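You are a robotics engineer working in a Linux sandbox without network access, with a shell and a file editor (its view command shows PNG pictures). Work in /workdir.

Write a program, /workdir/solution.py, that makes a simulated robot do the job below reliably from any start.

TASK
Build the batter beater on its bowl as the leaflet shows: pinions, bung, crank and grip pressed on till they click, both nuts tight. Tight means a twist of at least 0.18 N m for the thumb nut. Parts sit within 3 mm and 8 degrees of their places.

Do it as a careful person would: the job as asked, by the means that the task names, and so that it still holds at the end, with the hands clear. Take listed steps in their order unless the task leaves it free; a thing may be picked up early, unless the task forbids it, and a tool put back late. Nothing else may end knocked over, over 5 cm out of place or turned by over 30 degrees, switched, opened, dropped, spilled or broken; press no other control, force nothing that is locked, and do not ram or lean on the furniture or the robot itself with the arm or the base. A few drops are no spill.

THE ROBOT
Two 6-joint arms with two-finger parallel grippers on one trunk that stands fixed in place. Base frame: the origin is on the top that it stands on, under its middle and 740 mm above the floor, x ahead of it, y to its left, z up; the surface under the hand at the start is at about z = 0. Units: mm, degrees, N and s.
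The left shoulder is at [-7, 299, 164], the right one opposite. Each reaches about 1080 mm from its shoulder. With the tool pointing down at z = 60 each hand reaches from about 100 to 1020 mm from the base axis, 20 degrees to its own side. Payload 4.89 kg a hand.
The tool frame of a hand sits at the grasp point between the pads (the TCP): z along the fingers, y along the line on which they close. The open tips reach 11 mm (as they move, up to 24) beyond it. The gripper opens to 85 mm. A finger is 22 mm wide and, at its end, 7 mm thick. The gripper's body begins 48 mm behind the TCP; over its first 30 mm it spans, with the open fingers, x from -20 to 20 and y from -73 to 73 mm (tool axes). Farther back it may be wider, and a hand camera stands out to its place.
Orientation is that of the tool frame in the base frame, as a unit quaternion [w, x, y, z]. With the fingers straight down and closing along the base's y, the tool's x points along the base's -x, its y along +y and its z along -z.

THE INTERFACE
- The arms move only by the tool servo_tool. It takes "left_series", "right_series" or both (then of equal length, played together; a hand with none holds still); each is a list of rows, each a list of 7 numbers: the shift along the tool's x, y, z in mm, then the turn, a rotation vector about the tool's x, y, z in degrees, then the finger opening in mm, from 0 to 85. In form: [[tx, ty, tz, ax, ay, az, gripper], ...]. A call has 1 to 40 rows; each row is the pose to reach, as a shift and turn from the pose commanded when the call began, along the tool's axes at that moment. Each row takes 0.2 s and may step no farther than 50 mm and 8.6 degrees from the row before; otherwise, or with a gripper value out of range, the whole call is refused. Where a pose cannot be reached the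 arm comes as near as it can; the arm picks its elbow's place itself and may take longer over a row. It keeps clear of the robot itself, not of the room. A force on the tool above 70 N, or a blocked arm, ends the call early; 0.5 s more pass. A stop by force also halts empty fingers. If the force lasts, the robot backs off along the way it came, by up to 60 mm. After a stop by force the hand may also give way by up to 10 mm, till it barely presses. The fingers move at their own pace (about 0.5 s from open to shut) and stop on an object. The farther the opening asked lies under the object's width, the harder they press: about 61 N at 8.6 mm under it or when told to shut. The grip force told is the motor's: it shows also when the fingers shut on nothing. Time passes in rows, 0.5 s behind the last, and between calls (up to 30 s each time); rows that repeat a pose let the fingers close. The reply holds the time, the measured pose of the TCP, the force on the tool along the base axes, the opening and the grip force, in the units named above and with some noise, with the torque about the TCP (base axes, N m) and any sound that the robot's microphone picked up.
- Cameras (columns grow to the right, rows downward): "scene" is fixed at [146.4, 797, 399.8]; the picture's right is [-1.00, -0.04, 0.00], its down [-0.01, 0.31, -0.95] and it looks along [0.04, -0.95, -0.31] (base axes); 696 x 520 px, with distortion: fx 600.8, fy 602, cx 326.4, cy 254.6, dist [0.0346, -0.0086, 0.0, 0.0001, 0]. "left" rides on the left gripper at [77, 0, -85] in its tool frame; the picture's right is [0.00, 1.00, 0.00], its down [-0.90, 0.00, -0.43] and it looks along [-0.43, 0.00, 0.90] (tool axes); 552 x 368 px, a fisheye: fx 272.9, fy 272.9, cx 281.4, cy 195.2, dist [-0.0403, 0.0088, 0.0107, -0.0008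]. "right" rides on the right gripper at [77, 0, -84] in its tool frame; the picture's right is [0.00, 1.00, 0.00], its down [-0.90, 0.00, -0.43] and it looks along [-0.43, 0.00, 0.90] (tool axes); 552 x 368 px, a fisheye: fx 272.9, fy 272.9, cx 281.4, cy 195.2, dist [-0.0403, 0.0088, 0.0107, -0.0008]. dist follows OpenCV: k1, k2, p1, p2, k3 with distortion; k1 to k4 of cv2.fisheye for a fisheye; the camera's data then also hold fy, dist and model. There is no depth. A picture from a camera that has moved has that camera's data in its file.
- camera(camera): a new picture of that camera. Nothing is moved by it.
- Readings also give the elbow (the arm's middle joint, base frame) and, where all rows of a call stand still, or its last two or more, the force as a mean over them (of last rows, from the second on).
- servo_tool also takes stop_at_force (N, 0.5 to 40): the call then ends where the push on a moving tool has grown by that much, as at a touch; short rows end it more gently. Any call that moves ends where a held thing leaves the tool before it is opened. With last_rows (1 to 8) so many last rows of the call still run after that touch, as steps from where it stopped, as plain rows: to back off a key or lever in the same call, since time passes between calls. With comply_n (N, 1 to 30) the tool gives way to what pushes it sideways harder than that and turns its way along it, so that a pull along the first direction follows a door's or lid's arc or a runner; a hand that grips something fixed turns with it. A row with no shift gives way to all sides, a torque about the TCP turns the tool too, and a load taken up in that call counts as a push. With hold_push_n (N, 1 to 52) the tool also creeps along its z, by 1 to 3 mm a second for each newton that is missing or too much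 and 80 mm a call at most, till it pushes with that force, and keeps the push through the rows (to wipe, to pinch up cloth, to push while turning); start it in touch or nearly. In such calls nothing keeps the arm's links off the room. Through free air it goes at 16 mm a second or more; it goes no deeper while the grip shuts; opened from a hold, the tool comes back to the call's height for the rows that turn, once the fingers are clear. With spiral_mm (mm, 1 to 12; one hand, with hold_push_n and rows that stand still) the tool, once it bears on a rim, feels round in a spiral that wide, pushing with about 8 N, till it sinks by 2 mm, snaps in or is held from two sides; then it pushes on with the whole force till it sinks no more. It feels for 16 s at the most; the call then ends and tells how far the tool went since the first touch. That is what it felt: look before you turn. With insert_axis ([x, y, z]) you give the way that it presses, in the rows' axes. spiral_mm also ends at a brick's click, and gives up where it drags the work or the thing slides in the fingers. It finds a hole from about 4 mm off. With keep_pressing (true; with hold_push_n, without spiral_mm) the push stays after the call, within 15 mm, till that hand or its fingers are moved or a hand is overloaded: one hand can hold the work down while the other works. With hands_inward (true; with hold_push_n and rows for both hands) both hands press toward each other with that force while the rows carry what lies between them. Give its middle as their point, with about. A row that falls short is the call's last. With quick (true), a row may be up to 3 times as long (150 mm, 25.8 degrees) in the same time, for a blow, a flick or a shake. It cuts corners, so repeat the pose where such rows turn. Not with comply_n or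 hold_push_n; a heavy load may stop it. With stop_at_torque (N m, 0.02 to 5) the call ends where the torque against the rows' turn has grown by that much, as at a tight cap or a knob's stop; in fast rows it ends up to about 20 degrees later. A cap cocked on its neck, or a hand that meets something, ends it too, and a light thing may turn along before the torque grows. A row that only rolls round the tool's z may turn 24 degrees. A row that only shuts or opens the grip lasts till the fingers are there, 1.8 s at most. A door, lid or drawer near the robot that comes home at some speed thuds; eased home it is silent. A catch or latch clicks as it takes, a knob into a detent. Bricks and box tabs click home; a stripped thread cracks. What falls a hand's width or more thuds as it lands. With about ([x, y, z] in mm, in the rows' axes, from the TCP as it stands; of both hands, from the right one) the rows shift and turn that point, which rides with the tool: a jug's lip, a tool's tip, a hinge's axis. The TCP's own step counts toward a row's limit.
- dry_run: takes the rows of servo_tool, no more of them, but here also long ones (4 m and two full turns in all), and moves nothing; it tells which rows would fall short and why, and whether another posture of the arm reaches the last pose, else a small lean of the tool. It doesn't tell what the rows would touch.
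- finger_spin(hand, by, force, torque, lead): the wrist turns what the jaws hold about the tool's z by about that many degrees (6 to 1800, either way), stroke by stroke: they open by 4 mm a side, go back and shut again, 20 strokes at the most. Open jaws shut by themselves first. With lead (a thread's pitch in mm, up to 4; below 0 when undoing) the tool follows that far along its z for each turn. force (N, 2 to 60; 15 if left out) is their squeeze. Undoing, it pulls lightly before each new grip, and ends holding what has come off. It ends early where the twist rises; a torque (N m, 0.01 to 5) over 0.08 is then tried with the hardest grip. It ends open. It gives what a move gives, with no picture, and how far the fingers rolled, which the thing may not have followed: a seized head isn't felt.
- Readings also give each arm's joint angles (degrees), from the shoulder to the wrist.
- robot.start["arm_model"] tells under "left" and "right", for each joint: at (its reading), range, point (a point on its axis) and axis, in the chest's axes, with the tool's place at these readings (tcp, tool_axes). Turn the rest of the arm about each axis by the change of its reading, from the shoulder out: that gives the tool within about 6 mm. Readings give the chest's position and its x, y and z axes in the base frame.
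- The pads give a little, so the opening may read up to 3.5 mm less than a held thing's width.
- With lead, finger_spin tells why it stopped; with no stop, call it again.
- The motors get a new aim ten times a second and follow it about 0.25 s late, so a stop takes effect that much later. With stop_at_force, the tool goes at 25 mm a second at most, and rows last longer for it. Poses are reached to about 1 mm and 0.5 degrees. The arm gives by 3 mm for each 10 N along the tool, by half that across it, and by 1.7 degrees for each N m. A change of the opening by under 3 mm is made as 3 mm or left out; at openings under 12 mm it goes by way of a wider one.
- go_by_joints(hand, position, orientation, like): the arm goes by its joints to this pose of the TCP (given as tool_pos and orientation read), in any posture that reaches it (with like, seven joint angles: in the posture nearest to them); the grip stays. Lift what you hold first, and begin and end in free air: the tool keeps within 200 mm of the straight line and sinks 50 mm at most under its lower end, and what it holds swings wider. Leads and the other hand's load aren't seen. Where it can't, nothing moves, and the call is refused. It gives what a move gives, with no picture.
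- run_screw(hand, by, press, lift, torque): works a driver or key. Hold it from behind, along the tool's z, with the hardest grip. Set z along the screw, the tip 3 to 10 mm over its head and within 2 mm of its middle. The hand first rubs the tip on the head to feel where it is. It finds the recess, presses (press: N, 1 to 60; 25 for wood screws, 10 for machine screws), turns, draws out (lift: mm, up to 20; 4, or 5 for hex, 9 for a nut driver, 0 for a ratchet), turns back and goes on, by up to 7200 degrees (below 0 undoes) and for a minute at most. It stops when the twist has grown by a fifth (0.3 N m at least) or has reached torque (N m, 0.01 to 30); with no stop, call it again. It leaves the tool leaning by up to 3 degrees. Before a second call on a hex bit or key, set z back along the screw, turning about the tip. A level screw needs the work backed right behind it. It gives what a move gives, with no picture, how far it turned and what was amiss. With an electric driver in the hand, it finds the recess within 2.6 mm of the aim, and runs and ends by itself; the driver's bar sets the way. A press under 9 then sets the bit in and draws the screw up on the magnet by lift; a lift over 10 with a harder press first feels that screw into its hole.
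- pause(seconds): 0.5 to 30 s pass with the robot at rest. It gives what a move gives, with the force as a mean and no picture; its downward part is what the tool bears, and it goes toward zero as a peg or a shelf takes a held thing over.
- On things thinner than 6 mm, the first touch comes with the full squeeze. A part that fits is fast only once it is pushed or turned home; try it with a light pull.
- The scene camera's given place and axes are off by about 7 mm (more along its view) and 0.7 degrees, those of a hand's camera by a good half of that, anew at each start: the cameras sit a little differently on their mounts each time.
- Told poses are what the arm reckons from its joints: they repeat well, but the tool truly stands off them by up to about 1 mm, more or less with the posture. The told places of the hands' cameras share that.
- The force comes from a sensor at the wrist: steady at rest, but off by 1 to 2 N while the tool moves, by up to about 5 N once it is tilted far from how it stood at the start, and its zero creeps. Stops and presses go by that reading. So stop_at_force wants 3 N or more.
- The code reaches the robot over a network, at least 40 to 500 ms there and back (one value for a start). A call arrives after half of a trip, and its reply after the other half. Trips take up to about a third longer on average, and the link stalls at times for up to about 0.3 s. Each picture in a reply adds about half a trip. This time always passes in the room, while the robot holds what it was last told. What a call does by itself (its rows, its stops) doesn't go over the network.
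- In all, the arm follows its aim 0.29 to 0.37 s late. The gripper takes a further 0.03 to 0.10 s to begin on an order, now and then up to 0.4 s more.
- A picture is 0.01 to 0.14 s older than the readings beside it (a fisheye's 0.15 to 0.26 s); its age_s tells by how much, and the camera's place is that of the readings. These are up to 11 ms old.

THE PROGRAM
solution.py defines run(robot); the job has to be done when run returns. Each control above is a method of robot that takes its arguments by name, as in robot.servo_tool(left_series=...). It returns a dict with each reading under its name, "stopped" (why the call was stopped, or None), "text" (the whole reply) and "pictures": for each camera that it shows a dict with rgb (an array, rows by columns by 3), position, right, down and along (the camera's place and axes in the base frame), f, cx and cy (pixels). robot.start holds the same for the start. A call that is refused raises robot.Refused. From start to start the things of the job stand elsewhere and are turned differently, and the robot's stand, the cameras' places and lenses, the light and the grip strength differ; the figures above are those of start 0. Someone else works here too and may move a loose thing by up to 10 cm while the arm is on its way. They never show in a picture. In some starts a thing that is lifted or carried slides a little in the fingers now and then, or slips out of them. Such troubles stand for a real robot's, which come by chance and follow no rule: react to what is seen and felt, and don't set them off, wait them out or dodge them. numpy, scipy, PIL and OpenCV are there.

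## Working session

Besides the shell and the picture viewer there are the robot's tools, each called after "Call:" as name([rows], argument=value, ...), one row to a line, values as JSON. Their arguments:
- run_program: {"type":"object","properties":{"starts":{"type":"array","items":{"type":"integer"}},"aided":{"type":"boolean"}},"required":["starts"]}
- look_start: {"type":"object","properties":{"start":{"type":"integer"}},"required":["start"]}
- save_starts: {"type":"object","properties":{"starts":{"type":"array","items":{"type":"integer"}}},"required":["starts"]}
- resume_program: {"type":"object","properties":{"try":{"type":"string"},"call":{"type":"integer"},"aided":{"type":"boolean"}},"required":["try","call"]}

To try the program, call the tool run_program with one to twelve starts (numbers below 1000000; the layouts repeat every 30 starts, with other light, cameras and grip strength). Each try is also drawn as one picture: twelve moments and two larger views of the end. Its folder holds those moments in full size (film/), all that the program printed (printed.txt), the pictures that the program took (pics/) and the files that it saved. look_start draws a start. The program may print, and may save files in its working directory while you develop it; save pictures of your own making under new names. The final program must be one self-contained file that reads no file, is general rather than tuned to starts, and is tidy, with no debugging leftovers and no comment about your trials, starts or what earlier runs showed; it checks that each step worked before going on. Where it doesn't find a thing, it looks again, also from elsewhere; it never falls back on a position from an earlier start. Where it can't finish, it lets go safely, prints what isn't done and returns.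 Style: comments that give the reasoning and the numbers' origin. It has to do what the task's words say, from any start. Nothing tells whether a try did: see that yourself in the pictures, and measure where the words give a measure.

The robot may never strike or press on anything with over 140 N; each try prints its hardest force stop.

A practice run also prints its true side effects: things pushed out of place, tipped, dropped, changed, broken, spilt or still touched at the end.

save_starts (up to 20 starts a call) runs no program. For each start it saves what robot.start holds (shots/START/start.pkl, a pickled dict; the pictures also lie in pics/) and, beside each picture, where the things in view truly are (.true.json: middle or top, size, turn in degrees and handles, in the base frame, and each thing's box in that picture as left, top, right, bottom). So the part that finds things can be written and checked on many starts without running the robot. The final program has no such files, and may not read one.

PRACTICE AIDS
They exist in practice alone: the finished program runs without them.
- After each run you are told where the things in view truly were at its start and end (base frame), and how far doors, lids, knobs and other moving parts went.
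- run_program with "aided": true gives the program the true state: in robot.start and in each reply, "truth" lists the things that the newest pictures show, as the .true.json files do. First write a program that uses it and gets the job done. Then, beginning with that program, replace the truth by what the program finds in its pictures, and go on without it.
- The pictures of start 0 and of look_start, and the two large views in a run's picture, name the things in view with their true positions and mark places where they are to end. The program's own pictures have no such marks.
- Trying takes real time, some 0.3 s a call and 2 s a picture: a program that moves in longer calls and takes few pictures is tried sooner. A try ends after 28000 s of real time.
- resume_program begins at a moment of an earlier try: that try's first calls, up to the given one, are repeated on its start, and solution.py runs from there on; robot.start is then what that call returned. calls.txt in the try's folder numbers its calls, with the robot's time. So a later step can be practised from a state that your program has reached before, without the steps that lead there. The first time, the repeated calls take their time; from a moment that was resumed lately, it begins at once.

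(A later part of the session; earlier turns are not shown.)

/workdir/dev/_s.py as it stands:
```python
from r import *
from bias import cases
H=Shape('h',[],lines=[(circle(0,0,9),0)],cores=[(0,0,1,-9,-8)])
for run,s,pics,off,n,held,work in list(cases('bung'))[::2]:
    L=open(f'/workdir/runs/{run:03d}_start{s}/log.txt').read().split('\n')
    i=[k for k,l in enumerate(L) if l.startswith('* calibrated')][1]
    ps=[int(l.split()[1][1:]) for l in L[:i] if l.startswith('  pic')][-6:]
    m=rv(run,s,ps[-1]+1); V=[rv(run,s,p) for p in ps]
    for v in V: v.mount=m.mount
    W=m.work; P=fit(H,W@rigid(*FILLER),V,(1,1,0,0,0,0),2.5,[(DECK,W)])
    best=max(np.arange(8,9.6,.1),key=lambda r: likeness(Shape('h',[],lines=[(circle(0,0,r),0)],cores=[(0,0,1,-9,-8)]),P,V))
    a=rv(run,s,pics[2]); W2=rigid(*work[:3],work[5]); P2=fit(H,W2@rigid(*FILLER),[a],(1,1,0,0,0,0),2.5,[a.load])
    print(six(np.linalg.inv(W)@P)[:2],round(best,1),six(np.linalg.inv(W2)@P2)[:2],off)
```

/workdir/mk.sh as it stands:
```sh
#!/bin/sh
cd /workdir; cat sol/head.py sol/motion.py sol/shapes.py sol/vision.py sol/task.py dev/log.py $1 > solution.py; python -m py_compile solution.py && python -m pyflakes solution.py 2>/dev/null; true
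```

Call:
run_program(starts=[76,77,78,79,80,81,82,83,84,85])

```text
start 76: the program ran to its end; ended at 1108 s after 575 calls; force stops 0; side effects: none; picture: runs/061_start76/film.png
truly, at the start (base frame, mm): whisking bowl middle [155.0, -20.0, 44.0], turned -75.0 degrees; wire whisk head middle [192.0, 245.0, 64.0], turned -90.0 degrees; wire whisk head middle [192.0, 155.0, 64.0], turned -90.0 degrees; gear deck middle [52.0, 200.0, 39.0], turned -90.0 degrees; beater bush middle [5.0, -164.0, 17.0], turned -90.0 degrees; bridge post middle [121.0, -164.0, 24.0], turned -90.0 degrees; beater bush middle [5.0, -230.0, 17.0], turned -90.0 degrees; bridge post middle [121.0, -230.0, 24.0], turned -90.0 degrees; gear washer middle [121.0, -296.0, 15.0], turned -90.0 degrees; drive gear middle [188.0, -168.0, 38.0], turned -90.0 degrees; gear bridge middle [262.0, 200.0, 15.0], turned 0.0 degrees; small pinion middle [63.0, -164.0, 15.0], turned -90.0 degrees; thumb nut middle [5.0, -296.0, 17.0], turned -90.0 degrees; small pinion middle [63.0, -230.0, 15.0], turned -90.0 degrees; thumb nut middle [63.0, -296.0, 17.0], turned -90.0 degrees; beater crank middle [258.0, -204.0, 22.0], turned -90.0 degrees
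truly, at the end (base frame, mm): whisking bowl middle [170.0, -22.0, 44.0], turned -77.0 degrees; wire whisk head middle [162.0, 11.0, 59.0], turned -77.0 degrees; gear deck middle [170.0, -21.0, 109.0], turned -76.0 degrees; drive gear middle [170.0, -22.0, 130.0], turned -79.0 degrees; gear bridge middle [170.0, -21.0, 124.0], turned -76.0 degrees; small pinion middle [162.0, 11.0, 107.0], turned -75.0 degrees; thumb nut middle [215.0, -11.0, 136.0], turned -97.0 degrees; small pinion middle [178.0, -55.0, 107.0], turned -72.0 degrees; thumb nut middle [125.0, -32.0, 136.0], turned -96.0 degrees; beater crank middle [175.0, -46.0, 157.0], turned -77.0 degrees; crank grip middle [181.0, -70.0, 170.0], turned -77.0 degrees; filler bung middle [139.0, -63.0, 96.0], turned -76.0 degrees; parts board middle [130.0, -230.0, 5.0], turned -90.0 degrees; parts board middle [130.0, 190.0, 11.0], turned -90.0 degrees; batter beater leaflet middle [419.0, -340.0, 133.0], turned -89.0 degrees
The batter beater is built.

start 77: the program ran to its end; ended at 1286 s after 619 calls; force stops 0; side effects: none; picture: runs/061_start77/film.png
truly, at the start (base frame, mm): whisking bowl middle [142.0, -22.0, 44.0], turned -84.0 degrees; wire whisk head middle [191.0, 248.0, 64.0], turned -86.0 degrees; wire whisk head middle [198.0, 158.0, 64.0], turned -86.0 degrees; gear deck middle [55.0, 193.0, 39.0], turned -86.0 degrees; beater bush middle [5.0, -164.0, 17.0], turned -90.0 degrees; bridge post middle [121.0, -164.0, 24.0], turned -90.0 degrees; beater bush middle [5.0, -230.0, 17.0], turned -90.0 degrees; bridge post middle [121.0, -230.0, 24.0], turned -90.0 degrees; gear washer middle [121.0, -296.0, 15.0], turned -90.0 degrees; drive gear middle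 [188.0, -168.0, 38.0], turned -90.0 degrees; gear bridge middle [264.0, 208.0, 15.0], turned 4.0 degrees; small pinion middle [63.0, -164.0, 15.0], turned -90.0 degrees; thumb nut middle [5.0, -296.0, 17.0], turned -90.0 degrees; small pinion middle [63.0, -230.0, 15.0], turned -90.0 degrees; thumb nut middle [63.0, -296.0, 17.0], turned -90.0 degrees; beater crank middle [258.0, -204.0, 22.0], turned -90.0 degrees
truly, at the end (base frame, mm): whisking bowl middle [172.0, -23.0, 44.0], turned -85.0 degrees; wire whisk head middle [168.0, 11.0, 59.0], turned -75.0 degrees; gear deck middle [172.0, -23.0, 109.0], turned -82.0 degrees; drive gear middle [172.0, -23.0, 130.0], turned -78.0 degrees; gear bridge middle [172.0, -23.0, 124.0], turned -82.0 degrees; small pinion middle [167.0, 11.0, 107.0], turned -86.0 degrees; thumb nut middle [218.0, -16.0, 136.0], turned -102.0 degrees; small pinion middle [177.0, -56.0, 107.0], turned -86.0 degrees; thumb nut middle [127.0, -29.0, 136.0], turned -105.0 degrees; beater crank middle [176.0, -47.0, 157.0], turned -81.0 degrees; crank grip middle [180.0, -71.0, 171.0], turned -82.0 degrees; filler bung middle [137.0, -61.0, 96.0], turned -23.0 degrees; parts board middle [130.0, -230.0, 5.0], turned -90.0 degrees; parts board middle [133.0, 189.0, 11.0], turned -86.0 degrees; batter beater leaflet middle [437.0, -300.0, 133.0], turned -92.0 degrees
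Trying again: the deck slipped out.
Trying again: the bung was not between the fingers.
The batter beater is built.

start 78: the program ran to its end; ended at 937 s after 510 calls; force stops 0; side effects: none; picture: runs/061_start78/film.png
truly, at the start (base frame, mm): whisking bowl middle [181.0, -9.0, 44.0], turned -90.0 degrees; wire whisk head middle [192.0, 245.0, 64.0], turned -90.0 degrees; wire whisk head middle [192.0, 155.0, 64.0], turned -90.0 degrees; gear deck middle [52.0, 200.0, 39.0], turned -90.0 degrees; beater bush middle [5.0, -164.0, 17.0], turned -90.0 degrees; bridge post middle [121.0, -164.0, 24.0], turned -90.0 degrees; beater bush middle [5.0, -230.0, 17.0], turned -90.0 degrees; bridge post middle [121.0, -230.0, 24.0], turned -90.0 degrees; gear washer middle [121.0, -296.0, 15.0], turned -90.0 degrees; drive gear middle [188.0, -168.0, 38.0], turned -90.0 degrees; gear bridge middle [262.0, 200.0, 15.0], turned 0.0 degrees; small pinion middle [63.0, -164.0, 15.0], turned -90.0 degrees; thumb nut middle [5.0, -296.0, 17.0], turned -90.0 degrees; small pinion middle [63.0, -230.0, 15.0], turned -90.0 degrees; thumb nut middle [63.0, -296.0, 17.0], turned -90.0 degrees; beater crank middle [258.0, -204.0, 22.0], turned -90.0 degrees
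truly, at the end (base frame, mm): whisking bowl middle [185.0, -11.0, 44.0], turned -92.0 degrees; wire whisk head middle [185.0, 23.0, 59.0], turned -92.0 degrees; gear deck middle [185.0, -11.0, 109.0], turned -90.0 degrees; bridge post middle [139.0, -11.0, 106.0], turned -178.0 degrees; beater bush middle [185.0, 24.0, 95.0], turned -93.0 degrees; bridge post middle [231.0, -11.0, 106.0], turned -176.0 degrees; drive gear middle [185.0, -11.0, 130.0], turned -89.0 degrees; gear bridge middle [184.0, -10.0, 124.0], turned -90.0 degrees; small pinion middle [185.0, 23.0, 107.0], turned -94.0 degrees; thumb nut middle [231.0, -11.0, 136.0], turned -125.0 degrees; small pinion middle [185.0, -45.0, 107.0], turned -92.0 degrees; thumb nut middle [139.0, -11.0, 136.0], turned -108.0 degrees; beater crank middle [185.0, -35.0, 157.0], turned -90.0 degrees; crank grip middle [185.0, -60.0, 171.0], turned -90.0 degrees; filler bung middle [145.0, -44.0, 96.0], turned -89.0 degrees; parts board middle [130.0, -230.0, 5.0], turned -90.0 degrees
The batter beater is built.

start 79: the program ran to its end; ended at 1041 s after 517 calls; force stops 0; side effects: none; picture: runs/061_start79/film.png
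truly, at the start (base frame, mm): whisking bowl middle [160.0, -9.0, 44.0], turned -93.0 degrees; wire whisk head middle [192.0, 245.0, 64.0], turned -90.0 degrees; wire whisk head middle [192.0, 155.0, 64.0], turned -90.0 degrees; gear deck middle [52.0, 200.0, 39.0], turned -90.0 degrees; beater bush middle [5.0, -164.0, 17.0], turned -90.0 degrees; bridge post middle [121.0, -164.0, 24.0], turned -90.0 degrees; beater bush middle [5.0, -230.0, 17.0], turned -90.0 degrees; bridge post middle [121.0, -230.0, 24.0], turned -90.0 degrees; gear washer middle [121.0, -296.0, 15.0], turned -90.0 degrees; drive gear middle [188.0, -168.0, 38.0], turned -90.0 degrees; gear bridge middle [262.0, 200.0, 15.0], turned 0.0 degrees; small pinion middle [63.0, -164.0, 15.0], turned -90.0 degrees; thumb nut middle [5.0, -296.0, 17.0], turned -90.0 degrees; small pinion middle [63.0, -230.0, 15.0], turned -90.0 degrees; thumb nut middle [63.0, -296.0, 17.0], turned -90.0 degrees; beater crank middle [258.0, -204.0, 22.0], turned -90.0 degrees
truly, at the end (base frame, mm): whisking bowl middle [164.0, -9.0, 44.0], turned -94.0 degrees; wire whisk head middle [166.0, 25.0, 59.0], turned -95.0 degrees; gear deck middle [164.0, -8.0, 109.0], turned -93.0 degrees; beater bush middle [165.0, 26.0, 95.0], turned -3.0 degrees; bridge post middle [118.0, -6.0, 106.0], turned 178.0 degrees; bridge post middle [210.0, -11.0, 106.0], turned 176.0 degrees; drive gear middle [164.0, -9.0, 130.0], turned -91.0 degrees; gear bridge middle [164.0, -8.0, 124.0], turned -93.0 degrees; small pinion middle [166.0, 26.0, 107.0], turned -95.0 degrees; thumb nut middle [210.0, -11.0, 136.0], turned -111.0 degrees; small pinion middle [162.0, -43.0, 107.0], turned -91.0 degrees; thumb nut middle [118.0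, -6.0, 136.0], turned -112.0 degrees; beater crank middle [163.0, -34.0, 157.0], turned -93.0 degrees; crank grip middle [161.0, -58.0, 170.0], turned -92.0 degrees; filler bung middle [122.0, -39.0, 96.0], turned -93.0 degrees; parts board middle [130.0, -230.0, 5.0], turned -90.0 degrees
The batter beater is built.

start 80: the program ran to its end; ended at 619 s after 247 calls; force stops 0; side effects: none; picture: runs/061_start80/film.png
truly, at the start (base frame, mm): whisking bowl middle [136.0, -17.0, 44.0], turned -86.0 degrees; wire whisk head middle [191.0, 234.0, 64.0], turned -90.0 degrees; wire whisk head middle [190.0, 144.0, 64.0], turned -90.0 degrees; gear deck middle [50.0, 189.0, 39.0], turned -90.0 degrees; beater bush middle [5.0, -164.0, 17.0], turned -90.0 degrees; bridge post middle [121.0, -164.0, 24.0], turned -90.0 degrees; beater bush middle [5.0, -230.0, 17.0], turned -90.0 degrees; bridge post middle [121.0, -230.0, 24.0], turned -90.0 degrees; gear washer middle [121.0, -296.0, 15.0], turned -90.0 degrees; drive gear middle [188.0, -168.0, 38.0], turned -90.0 degrees; gear bridge middle [260.0, 188.0, 15.0], turned 0.0 degrees; small pinion middle [63.0, -164.0, 15.0], turned -90.0 degrees; thumb nut middle [5.0, -296.0, 17.0], turned -90.0 degrees; small pinion middle [63.0, -230.0, 15.0], turned -90.0 degrees; thumb nut middle [63.0, -296.0, 17.0], turned -90.0 degrees; beater crank middle [258.0, -204.0, 22.0], turned -90.0 degrees
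truly, at the end (base frame, mm): whisking bowl middle [167.0, -16.0, 44.0], turned -85.0 degrees; wire whisk head middle [170.0, -50.0, 59.0], turned -84.0 degrees; wire whisk head middle [165.0, 16.0, 59.0], turned -90.0 degrees; gear deck middle [51.0, 192.0, 39.0], turned -83.0 degrees; beater bush middle [5.0, -164.0, 17.0], turned -90.0 degrees; bridge post middle [121.0, -164.0, 24.0], turned -90.0 degrees; beater bush middle [5.0, -230.0, 17.0], turned -90.0 degrees; bridge post middle [121.0, -230.0, 24.0], turned -90.0 degrees; gear washer middle [121.0, -296.0, 15.0], turned -90.0 degrees; drive gear middle [188.0, -168.0, 38.0], turned -90.0 degrees; gear bridge middle [260.0, 188.0, 15.0], turned 0.0 degrees; small pinion middle [63.0, -164.0, 15.0], turned -90.0 degrees; thumb nut middle [5.0, -296.0, 17.0], turned -90.0 degrees; small pinion middle [63.0, -230.0, 15.0], turned -90.0 degrees; thumb nut middle [63.0, -296.0, 17.0], turned -90.0 degrees; beater crank middle [258.0, -204.0, 22.0], turned -90.0 degrees
Trying again: the bowl has moved.
Trying again: the deck slipped out.
Trying again: the bowl has moved.
Trying again: the bowl has moved.
Trying again: the bowl has moved.
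Trying again: the bowl has moved.
Trying again: the deck slipped out.
Stopped: the bowl has moved. Not done: deck, bush, bush, bung, washer, drive gear, pinion, pinion, post, post, bridge, thumb nut, thumb nut, crank, grip

start 81: the program ran to its end; ended at 1104 s after 518 calls; force stops 0; side effects: none; picture: runs/061_start81/film.png
truly, at the start (base frame, mm): whisking bowl middle [173.0, -22.0, 44.0], turned -86.0 degrees; wire whisk head middle [192.0, 245.0, 64.0], turned -90.0 degrees; wire whisk head middle [192.0, 155.0, 64.0], turned -90.0 degrees; gear deck middle [52.0, 200.0, 39.0], turned -90.0 degrees; beater bush middle [5.0, -164.0, 17.0], turned -90.0 degrees; bridge post middle [121.0, -164.0, 24.0], turned -90.0 degrees; beater bush middle [5.0, -230.0, 17.0], turned -90.0 degrees; bridge post middle [121.0, -230.0, 24.0], turned -90.0 degrees; gear washer middle [121.0, -296.0, 15.0], turned -90.0 degrees; drive gear middle [188.0, -168.0, 38.0], turned -90.0 degrees; gear bridge middle [262.0, 200.0, 15.0], turned 0.0 degrees; small pinion middle [63.0, -164.0, 15.0], turned -90.0 degrees; thumb nut middle [5.0, -296.0, 17.0], turned -90.0 degrees; small pinion middle [63.0, -230.0, 15.0], turned -90.0 degrees; thumb nut middle [63.0, -296.0, 17.0], turned -90.0 degrees; beater crank middle [258.0, -204.0, 22.0], turned -90.0 degrees
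truly, at the end (base frame, mm): whisking bowl middle [175.0, -23.0, 44.0], turned -87.0 degrees; wire whisk head middle [173.0, 12.0, 59.0], turned -88.0 degrees; gear deck middle [175.0, -22.0, 109.0], turned -86.0 degrees; beater bush middle [172.0, 12.0, 95.0], turned 4.0 degrees; bridge post middle [129.0, -25.0, 106.0], turned -177.0 degrees; bridge post middle [220.0, -19.0, 106.0], turned -176.0 degrees; drive gear middle [175.0, -22.0, 130.0], turned -86.0 degrees; gear bridge middle [174.0, -22.0, 124.0], turned -87.0 degrees; small pinion middle [172.0, 12.0, 107.0], turned -87.0 degrees; thumb nut middle [221.0, -19.0, 136.0], turned -109.0 degrees; small pinion middle [177.0, -56.0, 107.0], turned -83.0 degrees; thumb nut middle [129.0, -25.0, 136.0], turned -108.0 degrees; beater crank middle [177.0, -47.0, 157.0], turned -85.0 degrees; crank grip middle [179.0, -71.0, 170.0], turned -87.0 degrees; filler bung middle [137.0, -57.0, 96.0], turned -86.0 degrees; parts board middle [130.0, -230.0, 5.0], turned -90.0 degrees
The batter beater is built.

start 82: the program ran to its end; ended at 751 s after 274 calls; force stops 0; side effects: none; picture: runs/061_start82/film.png
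truly, at the start (base frame, mm): whisking bowl middle [165.0, -17.0, 44.0], turned -109.0 degrees; wire whisk head middle [194.0, 258.0, 64.0], turned -90.0 degrees; wire whisk head middle [194.0, 168.0, 64.0], turned -90.0 degrees; gear deck middle [54.0, 214.0, 39.0], turned -90.0 degrees; beater bush middle [5.0, -164.0, 17.0], turned -90.0 degrees; bridge post middle [121.0, -164.0, 24.0], turned -90.0 degrees; beater bush middle [5.0, -230.0, 17.0], turned -90.0 degrees; bridge post middle [121.0, -230.0, 24.0], turned -90.0 degrees; gear washer middle [121.0, -296.0, 15.0], turned -90.0 degrees; drive gear middle [188.0, -168.0, 38.0], turned -90.0 degrees; gear bridge middle [264.0, 213.0, 15.0], turned 0.0 degrees; small pinion middle [63.0, -164.0, 15.0], turned -90.0 degrees; thumb nut middle [5.0, -296.0, 17.0], turned -90.0 degrees; small pinion middle [63.0, -230.0, 15.0], turned -90.0 degrees; thumb nut middle [63.0, -296.0, 17.0], turned -90.0 degrees; beater crank middle [258.0, -204.0, 22.0], turned -90.0 degrees
truly, at the end (base frame, mm): whisking bowl middle [163.0, -14.0, 44.0], turned -110.0 degrees; wire whisk head middle [181.0, -16.0, 32.0], turned -67.0 degrees; wire whisk head middle [175.0, 18.0, 59.0], turned -94.0 degrees; gear deck middle [54.0, 214.0, 39.0], turned -90.0 degrees; beater bush middle [5.0, -164.0, 17.0], turned -90.0 degrees; bridge post middle [121.0, -164.0, 24.0], turned -90.0 degrees; beater bush middle [5.0, -230.0, 17.0], turned -90.0 degrees; bridge post middle [121.0, -230.0, 24.0], turned -90.0 degrees; gear washer middle [121.0, -296.0, 15.0], turned -90.0 degrees; drive gear middle [188.0, -168.0, 38.0], turned -90.0 degrees; gear bridge middle [264.0, 214.0, 15.0], turned 0.0 degrees; small pinion middle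 [63.0, -164.0, 15.0], turned -90.0 degrees; thumb nut middle [5.0, -296.0, 17.0], turned -90.0 degrees; small pinion middle [63.0, -230.0, 15.0], turned -90.0 degrees; thumb nut middle [63.0, -296.0, 17.0], turned -90.0 degrees; beater crank middle [258.0, -204.0, 22.0], turned -90.0 degrees
Trying again: the whisk did not go on.
Trying again: the whisk was not seen on its seat.
Stopped: no whisk was found. Not done: whisk, deck, bush, bush, bung, washer, drive gear, pinion, pinion, post, post, bridge, thumb nut, thumb nut, crank, grip

start 83: the program ran to its end; ended at 966 s after 529 calls; force stops 0; side effects: none; picture: runs/061_start83/film.png
truly, at the start (base frame, mm): whisking bowl middle [150.0, -24.0, 44.0], turned -86.0 degrees; wire whisk head middle [192.0, 245.0, 64.0], turned -90.0 degrees; wire whisk head middle [192.0, 155.0, 64.0], turned -90.0 degrees; gear deck middle [52.0, 200.0, 39.0], turned -90.0 degrees; beater bush middle [5.0, -164.0, 17.0], turned -90.0 degrees; bridge post middle [121.0, -164.0, 24.0], turned -90.0 degrees; beater bush middle [5.0, -230.0, 17.0], turned -90.0 degrees; bridge post middle [121.0, -230.0, 24.0], turned -90.0 degrees; gear washer middle [121.0, -296.0, 15.0], turned -90.0 degrees; drive gear middle [188.0, -168.0, 38.0], turned -90.0 degrees; gear bridge middle [262.0, 200.0, 15.0], turned 0.0 degrees; small pinion middle [63.0, -164.0, 15.0], turned -90.0 degrees; thumb nut middle [5.0, -296.0, 17.0], turned -90.0 degrees; small pinion middle [63.0, -230.0, 15.0], turned -90.0 degrees; thumb nut middle [63.0, -296.0, 17.0], turned -90.0 degrees; beater crank middle [258.0, -204.0, 22.0], turned -90.0 degrees
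truly, at the end (base frame, mm): whisking bowl middle [168.0, -22.0, 44.0], turned -85.0 degrees; wire whisk head middle [165.0, 12.0, 59.0], turned -85.0 degrees; gear deck middle [168.0, -22.0, 109.0], turned -84.0 degrees; drive gear middle [168.0, -22.0, 130.0], turned -83.0 degrees; gear bridge middle [167.0, -21.0, 124.0], turned -84.0 degrees; small pinion middle [164.0, 12.0, 107.0], turned -87.0 degrees; thumb nut middle [213.0, -17.0, 136.0], turned -105.0 degrees; small pinion middle [171.0, -56.0, 107.0], turned -84.0 degrees; thumb nut middle [122.0, -27.0, 136.0], turned -102.0 degrees; beater crank middle [170.0, -46.0, 157.0], turned -84.0 degrees; crank grip middle [172.0, -70.0, 171.0], turned -84.0 degrees; filler bung middle [131.0, -59.0, 96.0], turned -58.0 degrees; parts board middle [130.0, -230.0, 5.0], turned -90.0 degrees; parts board middle [130.0, 190.0, 11.0], turned -90.0 degrees; batter beater leaflet middle [453.0, -303.0, 133.0], turned -92.0 degrees
Trying again: the bush was not between the fingers.
The batter beater is built.

start 84: the program ran to its end; ended at 1105 s after 539 calls; force stops 0; side effects: none; picture: runs/061_start84/film.png
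truly, at the start (base frame, mm): whisking bowl middle [147.0, 22.0, 44.0], turned -89.0 degrees; wire whisk head middle [192.0, 274.0, 64.0], turned -91.0 degrees; wire whisk head middle [191.0, 184.0, 64.0], turned -91.0 degrees; gear deck middle [52.0, 231.0, 39.0], turned -91.0 degrees; beater bush middle [5.0, -164.0, 17.0], turned -90.0 degrees; bridge post middle [121.0, -164.0, 24.0], turned -90.0 degrees; beater bush middle [5.0, -230.0, 17.0], turned -90.0 degrees; bridge post middle [121.0, -230.0, 24.0], turned -90.0 degrees; gear washer middle [121.0, -296.0, 15.0], turned -90.0 degrees; drive gear middle [188.0, -168.0, 38.0], turned -90.0 degrees; gear bridge middle [262.0, 228.0, 15.0], turned -1.0 degrees; small pinion middle [63.0, -164.0, 15.0], turned -90.0 degrees; thumb nut middle [5.0, -296.0, 17.0], turned -90.0 degrees; small pinion middle [63.0, -230.0, 15.0], turned -90.0 degrees; thumb nut middle [63.0, -296.0, 17.0], turned -90.0 degrees; beater crank middle [258.0, -204.0, 22.0], turned -90.0 degrees
truly, at the end (base frame, mm): whisking bowl middle [169.0, 21.0, 44.0], turned -84.0 degrees; wire whisk head middle [166.0, 55.0, 59.0], turned -84.0 degrees; gear deck middle [169.0, 22.0, 109.0], turned -84.0 degrees; bridge post middle [124.0, 18.0, 106.0], turned -154.0 degrees; beater bush middle [166.0, 56.0, 95.0], turned -84.0 degrees; bridge post middle [215.0, 27.0, 106.0], turned -174.0 degrees; drive gear middle [169.0, 21.0, 130.0], turned -83.0 degrees; gear bridge middle [169.0, 22.0, 124.0], turned -84.0 degrees; small pinion middle [166.0, 56.0, 107.0], turned -87.0 degrees; thumb nut middle [215.0, 27.0, 136.0], turned -105.0 degrees; small pinion middle [173.0, -12.0, 107.0], turned -90.0 degrees; thumb nut middle [123.0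, 17.0, 136.0], turned -100.0 degrees; beater crank middle [171.0, -4.0, 157.0], turned -85.0 degrees; crank grip middle [173.0, -28.0, 170.0], turned -82.0 degrees; filler bung middle [133.0, -15.0, 96.0], turned -84.0 degrees; parts board middle [129.0, -229.0, 5.0], turned -90.0 degrees
Trying again: the post slipped out.
The batter beater is built.

start 85: the program ran to its end; ended at 537 s after 320 calls; force stops 0; side effects: none; picture: runs/061_start85/film.png
truly, at the start (base frame, mm): whisking bowl middle [139.0, -26.0, 44.0], turned -84.0 degrees; wire whisk head middle [197.0, 254.0, 64.0], turned -94.0 degrees; wire whisk head middle [191.0, 164.0, 64.0], turned -94.0 degrees; gear deck middle [54.0, 218.0, 39.0], turned -94.0 degrees; beater bush middle [5.0, -164.0, 17.0], turned -90.0 degrees; bridge post middle [121.0, -164.0, 24.0], turned -90.0 degrees; beater bush middle [5.0, -230.0, 17.0], turned -90.0 degrees; bridge post middle [121.0, -230.0, 24.0], turned -90.0 degrees; gear washer middle [121.0, -296.0, 15.0], turned -90.0 degrees; drive gear middle [188.0, -168.0, 38.0], turned -90.0 degrees; gear bridge middle [264.0, 205.0, 15.0], turned -4.0 degrees; small pinion middle [63.0, -164.0, 15.0], turned -90.0 degrees; thumb nut middle [5.0, -296.0, 17.0], turned -90.0 degrees; small pinion middle [63.0, -230.0, 15.0], turned -90.0 degrees; thumb nut middle [63.0, -296.0, 17.0], turned -90.0 degrees; beater crank middle [258.0, -204.0, 22.0], turned -90.0 degrees
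truly, at the end (base frame, mm): whisking bowl middle [167.0, -25.0, 44.0], turned -85.0 degrees; wire whisk head middle [164.0, 8.0, 59.0], turned -89.0 degrees; gear deck middle [167.0, -26.0, 109.0], turned -85.0 degrees; beater bush middle [170.0, -60.0, 95.0], turned 5.0 degrees; bridge post middle [121.0, -164.0, 24.0], turned -90.0 degrees; bridge post middle [121.0, -230.0, 24.0], turned -90.0 degrees; drive gear middle [167.0, -27.0, 130.0], turned -84.0 degrees; gear bridge middle [264.0, 205.0, 15.0], turned -4.0 degrees; small pinion middle [164.0, 8.0, 107.0], turned -88.0 degrees; thumb nut middle [5.0, -296.0, 17.0], turned -90.0 degrees; small pinion middle [170.0, -55.0, 117.0], turned -88.0 degrees; thumb nut middle [63.0, -296.0, 17.0], turned -90.0 degrees; beater crank middle [258.0, -204.0, 22.0], turned -90.0 degrees; crank grip middle [185.0, -238.0, 27.0], turned -90.0 degrees; filler bung middle [130.0, -63.0, 96.0], turned -56.0 degrees; parts board middle [130.0, -230.0, 5.0], turned -90.0 degrees
Trying again: the bung was not between the fingers.
Trying again: the drive gear slipped out.
Trying again: the pinion did not click.
Trying again: the pinion did not click.
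Stopped: the pinion did not click. Not done: pinion, post, post, bridge, thumb nut, thumb nut, crank, grip
```

```bash
cd /workdir && ls runs/061_start80 && ls runs/061_start80/pics | wc -l && ls runs/061_start80/pics | head -80 | tr '\n' ' ' && head -5 runs/061_start80/calls.txt | cut -c1-400 && cat dev/log.py && cat p.sh && ls dev
```

```text
calls.txt
film
film.png
pics
printed.txt
solution.py
168
000_left.json 000_left.png 000_right.json 000_right.png 000_scene.json 000_scene.png 008_right.json 008_right.png 011_right.json 011_right.png 013_right.json 013_right.png 016_right.json 016_right.png 018_right.json 018_right.png 021_right.json 021_right.png 023_right.json 023_right.png 026_right.json 026_right.png 028_right.json 028_right.png 036_right.json 036_right.png 039_right.json 039_right.png 041_right.json 041_right.png 043_right.json 043_right.png 048_right.json 048_right.png 051_right.json 051_right.png 056_right.json 056_right.png 059_right.json 059_right.png 066_right.json 066_right.png 070_right.json 070_right.png 072_right.json 072_right.png 077_right.json 077_right.png 080_right.json 080_right.png 086_right.json 086_right.png 088_right.json 088_right.png 092_right.json 092_right.png 094_right.json 094_right.png 099_right.json 099_right.png 102_right.json 102_right.png 111_right.json 111_right.png 114_right.json 114_right.png 116_right.json 116_right.png 118_right.json 118_right.png 122_right.json 122_right.png 124_right.json 124_right.png 130_right.json 130_right.png 132_right.json 132_right.png 135_right.json 135_right.png 1 1.5 s servo_tool
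2 2.8 s servo_tool
3 8.6 s servo_tool
4 13.4 s servo_tool
5 16.5 s servo_tool


# ---- development only
import pickle as _pickle, traceback as _tb, builtins as _b
_LOG = open('log.txt', 'w', buffering=1)
def _log(*a): _b.print(*a, file=_LOG)
def print(*a): _b.print(f"[{_STATE['t']:.0f}s #{_STATE['n']} p{_STATE['pics']}]", *a); _log('PRINT', *a)
def _six(T): return np.round(np.r_[T[:3, 3], Rotation.from_matrix(T[:3, :3]).as_euler('xyz', degrees=True)], 2).tolist()
_move = Arm.move
def _logged(self, *way, **kw):
    ok = _move(self, *way, **kw)
    way = [w for w in way if not np.isscalar(w)]
    goal = np.r_[way[-1][:6], [np.nan]*(6-len(way[-1]))] if way else np.full(6, np.nan)
    err = [round(float(e), 1) for e in self.pose-goal if e == e]
    opts = {k: round(v, 2) for k, v in kw.items() if k not in ('step', 'turn', 'rest')}
    _log(f"  {self.hand[0]} {_STATE['t']:.0f}s #{_STATE['n']}", np.round(self.pose, 1).tolist(), 'err', err, 'F', self.force.tolist(), 'Mz', self.moment[2], 'gap', self.gap, _STATE['gf'].get(self.hand), opts or '', _STATE['extra'] or '', 'STOP' if self.stopped else '')
    return ok
Arm.move = _logged
_STATE = dict(t=0, n=0, pics=0, gf={}, extra=None, truth=None, tool={}, gap={}, job=None)
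class _Spy:
    def __init__(self, robot): self._r = robot
    def __getattr__(self, name):
        f = getattr(self._r, name)
        if name not in ('servo_tool', 'camera', 'dry_run', 'pause', 'finger_spin', 'go_by_joints'): return f
        def call(**kw):
            rep = f(**kw); _STATE['n'] += 1
            if 'time_s' in rep: _STATE['t'] = rep['time_s']
            if name == 'dry_run': _log('  dry', rep['text'].split('(row')[-1][:70])
            if 'left_gripper_force' in rep and name != 'camera':
                for h in ('left', 'right'):
                    _STATE['gf'][h] = rep[h+'_gripper_force']; _STATE['tool'][h] = rep[h+'_tool_pos'], rep[h+'_orientation']; _STATE['gap'][h] = rep[h+'_finger_gap']
                skip = ('text', 'pictures', 'truth', 'chest axes', 'chest position', 'stopped', 'head pan, tilt')
                _STATE['extra'] = {k[:16 if v != '' else 200]: ('force' if isinstance(v, str) and 'changed by as much' in v else str(v)[:80]) for k, v in rep.items() if k not in skip and not k.startswith(('left_', 'right_', 'time')) and 'allow a turn' not in k}
            if name == "camera" and kw["camera"] != "scene":
                h = kw['camera']; d = dict(rep['pictures'][h]); t = rep.get('truth')
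                _STATE['truth'] = d['truth'] = (t['things'] if isinstance(t, dict) else t) or []
                d['tool'] = _STATE['tool'].get(h); d['gap'] = _STATE['gap'].get(h); d['hand'] = h; d['call'] = _STATE['n']
                j = _STATE['job']
                if j:
                    H = getattr(j, h); d['mount'] = H.mount.copy(); d['work'] = j.work; d['held'] = H.held if H.load else None; d['load'] = H.load and H.load.shape.name
                    d['built'] = [(s.name, p) for s, p in j.built]; d['base'] = j.base.name; d['todo'] = len(j.to_do); d['mounts'] = j.left.mount.copy(), j.right.mount.copy()
                d['png'] = cv2.imencode('.png', d.pop('rgb'))[1]
                _pickle.dump(d, open(f"p{_STATE['pics']:03d}.pkl", 'wb')); _log(f"  pic p{_STATE['pics']:03d} #{_STATE['n']}"); _STATE['pics'] += 1
            return rep
        return call
def _wrap(cls, name, before=None, after=None):
    f = getattr(cls, name)
    def g(self, *a, **k):
        if before: _log(before(self, *a, **k))
        r = f(self, *a, **k)
        if after: _log(after(self, r, *a, **k))
        return r
    setattr(cls, name, g)
_like = likeness
def likeness(shape, pose, views, others=()):
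    _STATE['like'] = r = _like(shape, pose, views, others); return r
_find = find
def find(*a, **k):
    r = _find(*a, **k); _STATE['found'] = [round(float(x[0]), 2) for x in r]; return r
def _tr(name): return [(t['centre'], t['yaw'], t['tilt']) for t in _STATE['truth'] or [] if name in t['name']]
_init = Job.__init__
def _ji(self, robot): _init(self, robot); _STATE['job'] = self
Job.__init__ = _ji
_wrap(Job, 'put_on', lambda s, h, st: f'==== {st.shape.name} {st.place} t={_STATE["t"]:.0f} #{_STATE["n"]}')
for _n in ('rescue', 'take', 'approach', 'press', 'run_down', 'make_room', 'find_work', 'wring', 'set_down', 'search_work', 'square_deck'): _wrap(Job, _n, lambda *a, _n=_n, **k: f'-- {_n}')
_wrap(Job, 'insert', lambda *a: '-- insert', lambda s, r, h, st, *a: f'* inserted {st.shape.name} height {s.height_of_load(h):.1f} seat {st.seat}')
_wrap(Job, 'calibrate', None, lambda s, r, h, d: f'* calibrated {_six(h.mount)} deck {r is not None and _six(r)} {_tr("deck")}')
_wrap(Job, 'survey', None, lambda s, r, *a: '* survey ' + ' | '.join(f'{k.name} {np.round(p[:3,3],1).tolist()} {yaw_of(p):.0f} t{tilt_of(p)}' for k, p in s.loose))
_wrap(Job, 'inspect', lambda s, h, sh, p: f'-- inspect {sh.name} p{_STATE["pics"]} {np.round(sh.middle(p)).tolist()} t{tilt_of(p)}', lambda s, r, h, sh, p: f'* inspected p{_STATE["pics"]} ' + (f'{np.round(sh.middle(r)).tolist()} t{tilt_of(r)}' if r is not None else 'None') + f' {_tr(sh.name)}')
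_wrap(Job, 'refit_work', None, lambda s, r, *a: f'* work {r} {s.work is not None and _six(s.work)} like {_STATE["like"]:.2f} {_tr("deck" if s.base is DECK else "bowl")}')
_wrap(Job, 'refit_load', None, lambda s, r, h, v: f'* held {_six(np.diag([1., -1, -1, 1]) @ h.held)} like {_like(h.load.shape, v.tool @ h.held, [v]):.2f}')
_wrap(Job, 'whisk_lean', None, lambda s, r, *a: f'* peg {np.round(r, 2)}')
_wrap(Job, 'turned_part', None, lambda s, r, *a: f'* turned {_six(r)}')
_wrap(Job, 'wring', None, lambda s, r, *a: f'* wrung {r}')
_wrap(Job, 'choose_way', None, lambda s, r, h, w, *a, **k: f'* grasp {np.round(h.pose_of(r[0])[3:5], 1)} at {np.round(r[0][:3, 3])}' if r else '  no way')
_wrap(Job, 'check_seat', None, lambda s, r, h, st, pl: f'* seat {st.shape.name} {_six(r)} like {_STATE["like"]:.2f} {_tr(st.shape.name.split()[-1])}')
_wrap(Job, 'line_up', None, lambda s, r, h, pl, z: f'  lined {np.round(pl[:2, 3], 2)} miss {np.round((np.linalg.inv(s.work) @ h.frame @ h.held)[:2, 3] - pl[:2, 3], 2)} z {z:.1f}')
_run = run
def run(robot):
    try: _run(_Spy(robot))
    except Exception: _log(_tb.format_exc()); _b.print(_tb.format_exc()[-600:])
#!/bin/bash
# run a python snippet from stdin with the dev helpers loaded
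cd /workdir/dev && (echo "from r import *"; cat) > /workdir/dev/_s.py && python _s.py
_s.py
a1.py
a2.py
a3.py
aid.py
base.py
base2.py
bias.py
cal0r.pkl
cal20l.pkl
cal20r.pkl
cal_005r.json
cal_006_start11.json
cal_007_start14.json
dd.py
dg.sh
drop.py
dw.py
e1.py
e2.py
e3.py
e4.py
ed.py
g1.py
g2.py
g3.py
geo.py
knock.txt
lg.sh
log.py
m.py
meas.py
pecks.py
r.py
resume.py
rs.sh
s1.py
show.py
sum.py
t.py
t1.py
t2.py
t3.py
t4.py
t5.py
t6.py
t7.py
t8.py
t9.py
tips.py
tr.py
v1.py
vis.py
x.py
x1.py
x2.py
x3.py
yaws.py
```

View /workdir/runs/061_start80/film.png

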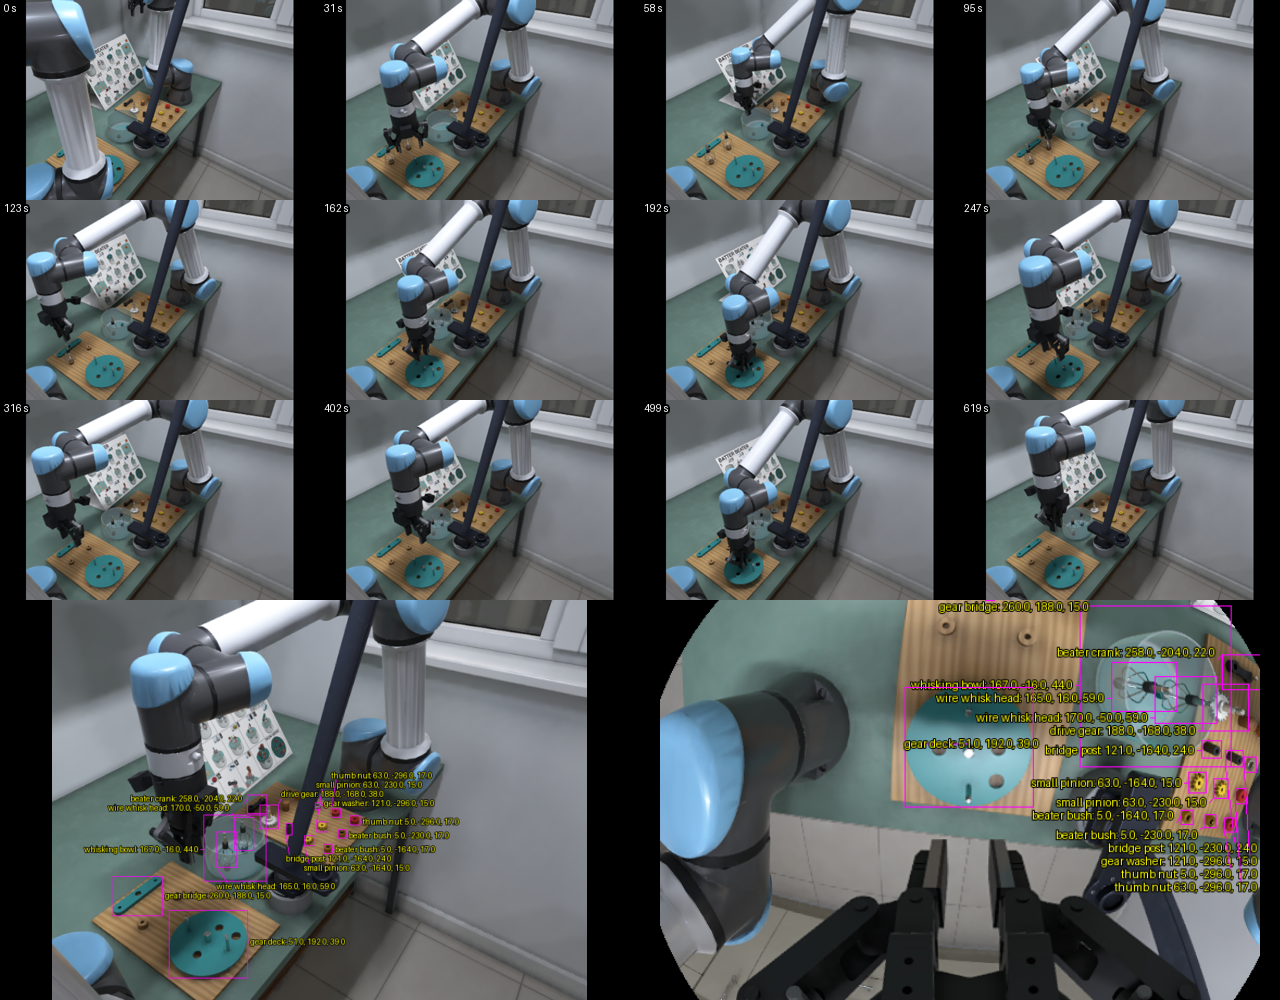

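```bash
cd /workdir && ls runs/061_start80/pics | grep png | tail -n +38 | tr '\n' ' '; cat dev/r.py; cat runs/061_start80/pics/132_right.json
```

```text
130_right.png 132_right.png 135_right.png 137_right.png 141_right.png 143_right.png 148_right.png 150_right.png 159_right.png 161_right.png 164_right.png 166_right.png 168_right.png 172_right.png 174_right.png 178_right.png 181_right.png 189_right.png 192_right.png 194_right.png 196_right.png 200_right.png 202_right.png 206_right.png 209_right.png 217_right.png 220_right.png 222_right.png 224_right.png 228_right.png 230_right.png 234_right.png 236_right.png 245_right.png 247_right.png 249_right.png 251_right.png 255_right.png 257_right.png 262_right.png 264_right.png 266_right.png 269_right.png 272_right.png 274_right.png 278_right.png 281_right.png """views of a logged run"""
from t import *
import t as _t
exec(open('/workdir/sol/task.py').read(), _t._m.__dict__)
globals().update({k: v for k, v in _t._m.__dict__.items() if not k.startswith('__')})
SH = {s.name: s for s in (BOWL, WHISK, DECK, BUSH, BUNG, WASHER, GEAR, PINION, POST, BRIDGE, NUT, CRANK, GRIP)}
def rv(run, start, n):
    d = pic(run, start, n); v = view(d, d['mount']); v.d = d
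    v.load = (SH[d['load']], v.tool @ d['held']) if d['load'] else None
    v.built = [(SH[k], p) for k, p in d['built']]; v.work = d['work']
    v.model = joined(DECK, v.built) if d['base'] == 'deck' else BOWL
    return v
def tip(v, half=45, size=380, items=(), label=None, gamma=0.8, dz=24):
    return overlay(v, list(items), centre=v.project(apply(v.tool, [0, 0, dz])), half=half, size=size, label=label, gamma=gamma)
def mk(v):
    j=Job.__new__(Job); j.base=DECK if v.d['base']=='deck' else BOWL; j.work=v.work; j.built=v.built
    h=Hand.__new__(Hand); h.frame=v.tool; h.pose=tool_pose(v.tool,-135); h.load=None
    if v.load:
        h.load=next(s for s in ON_BOWL+ON_DECK if s.shape is v.load[0]); h.held=v.d['held']
    return j,h
{"position": [111.7, 176.7, 296.3], "right": [-1.0, -0.0023, 0.0078], "down": [0.0014, 0.9027, 0.4304], "along": [-0.0081, 0.4304, -0.9026], "f": 272.9, "cx": 281.4, "cy": 195.2, "fy": 272.9, "dist": [-0.0403, 0.0088, 0.0107, -0.0008], "model": "fisheye", "age_s": 0.208}
```

View /workdir/runs/061_start82/film.png

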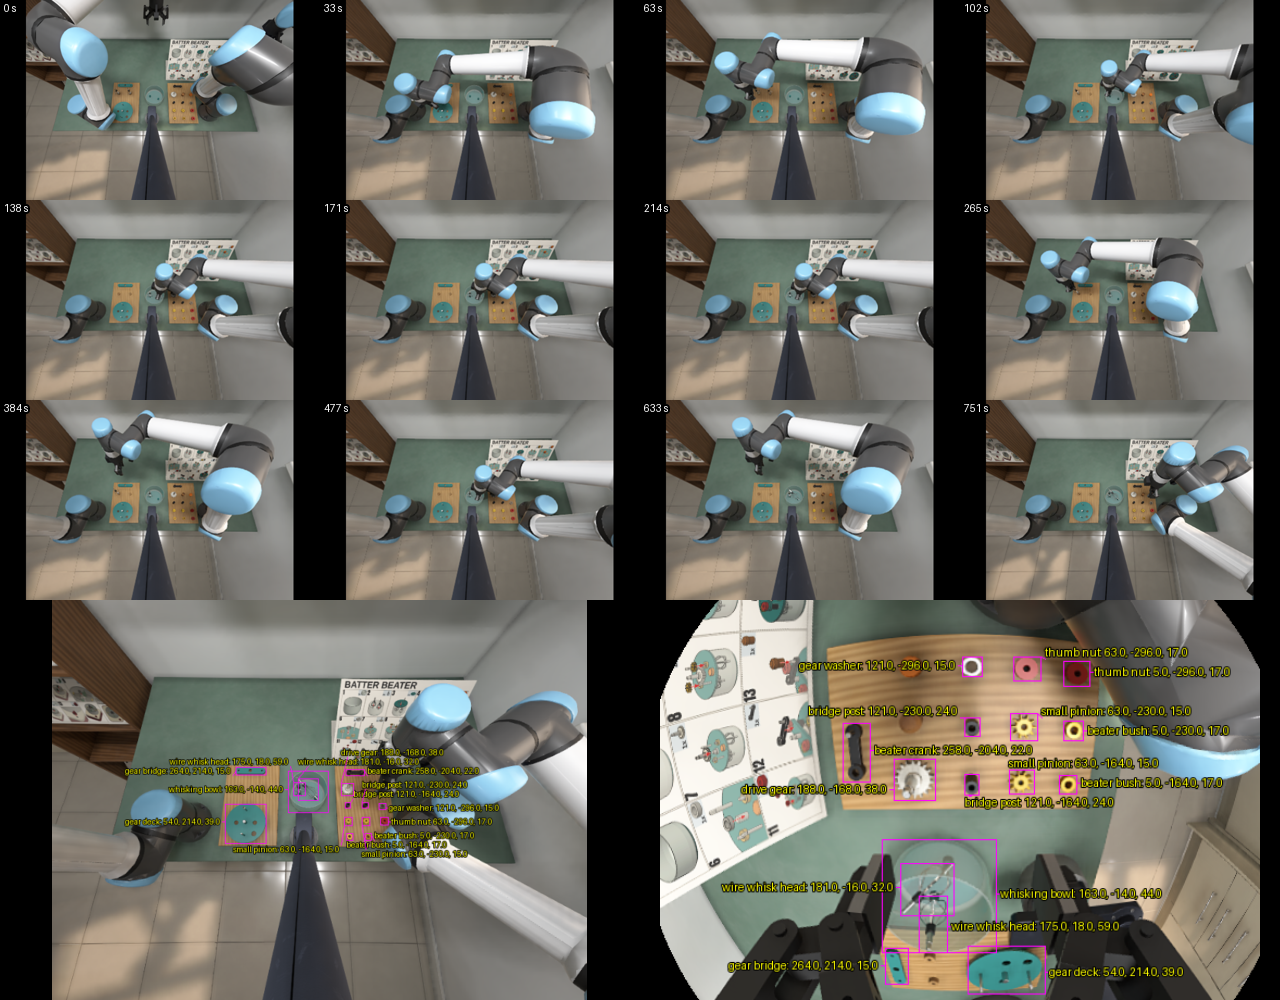

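View /workdir/runs/061_start85/film.png

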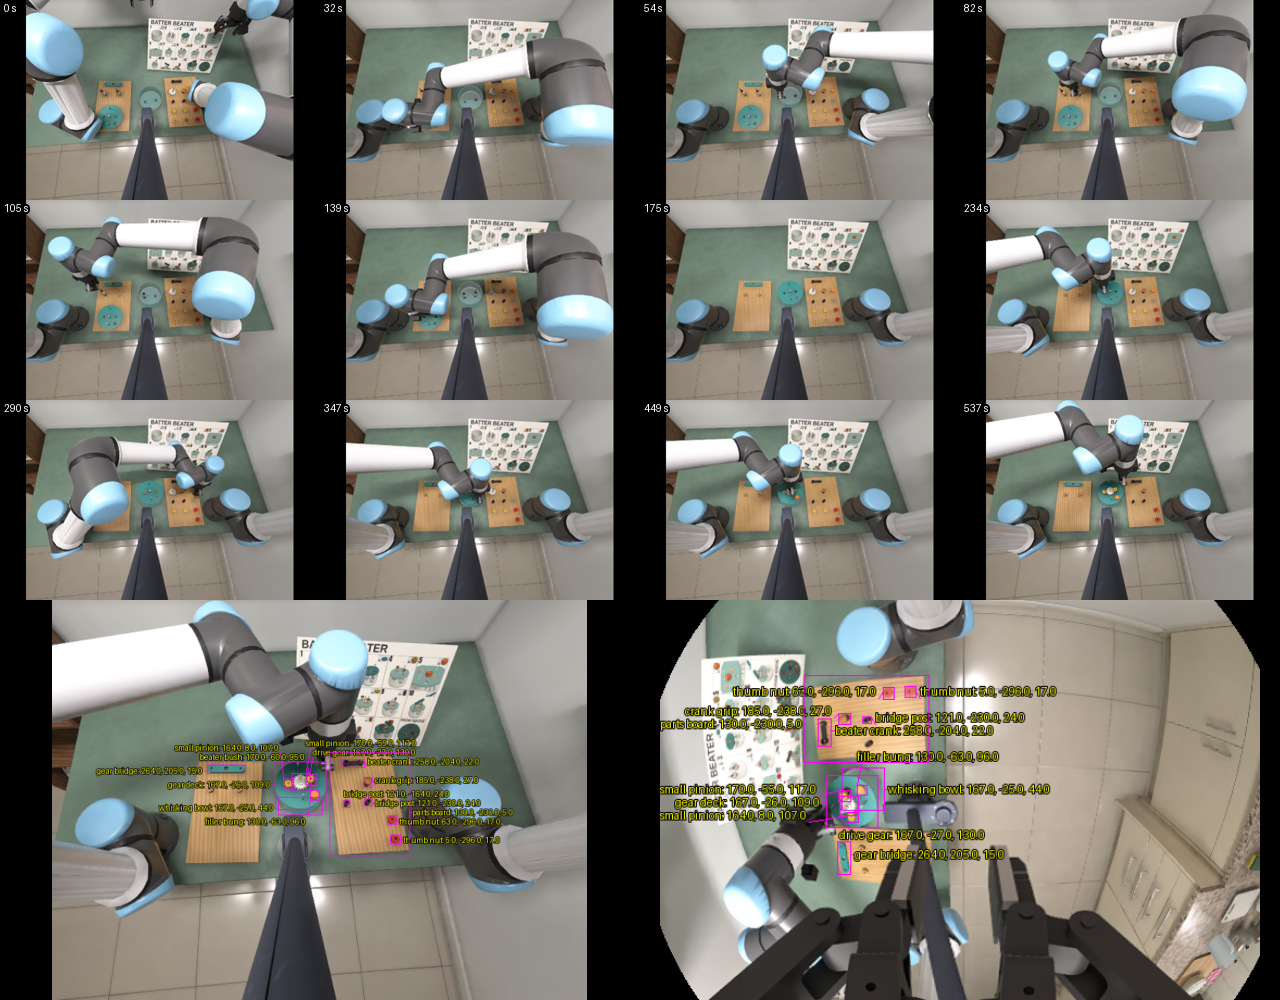

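```bash
cd /workdir && ./mk.sh
```

```text
(no output)
```

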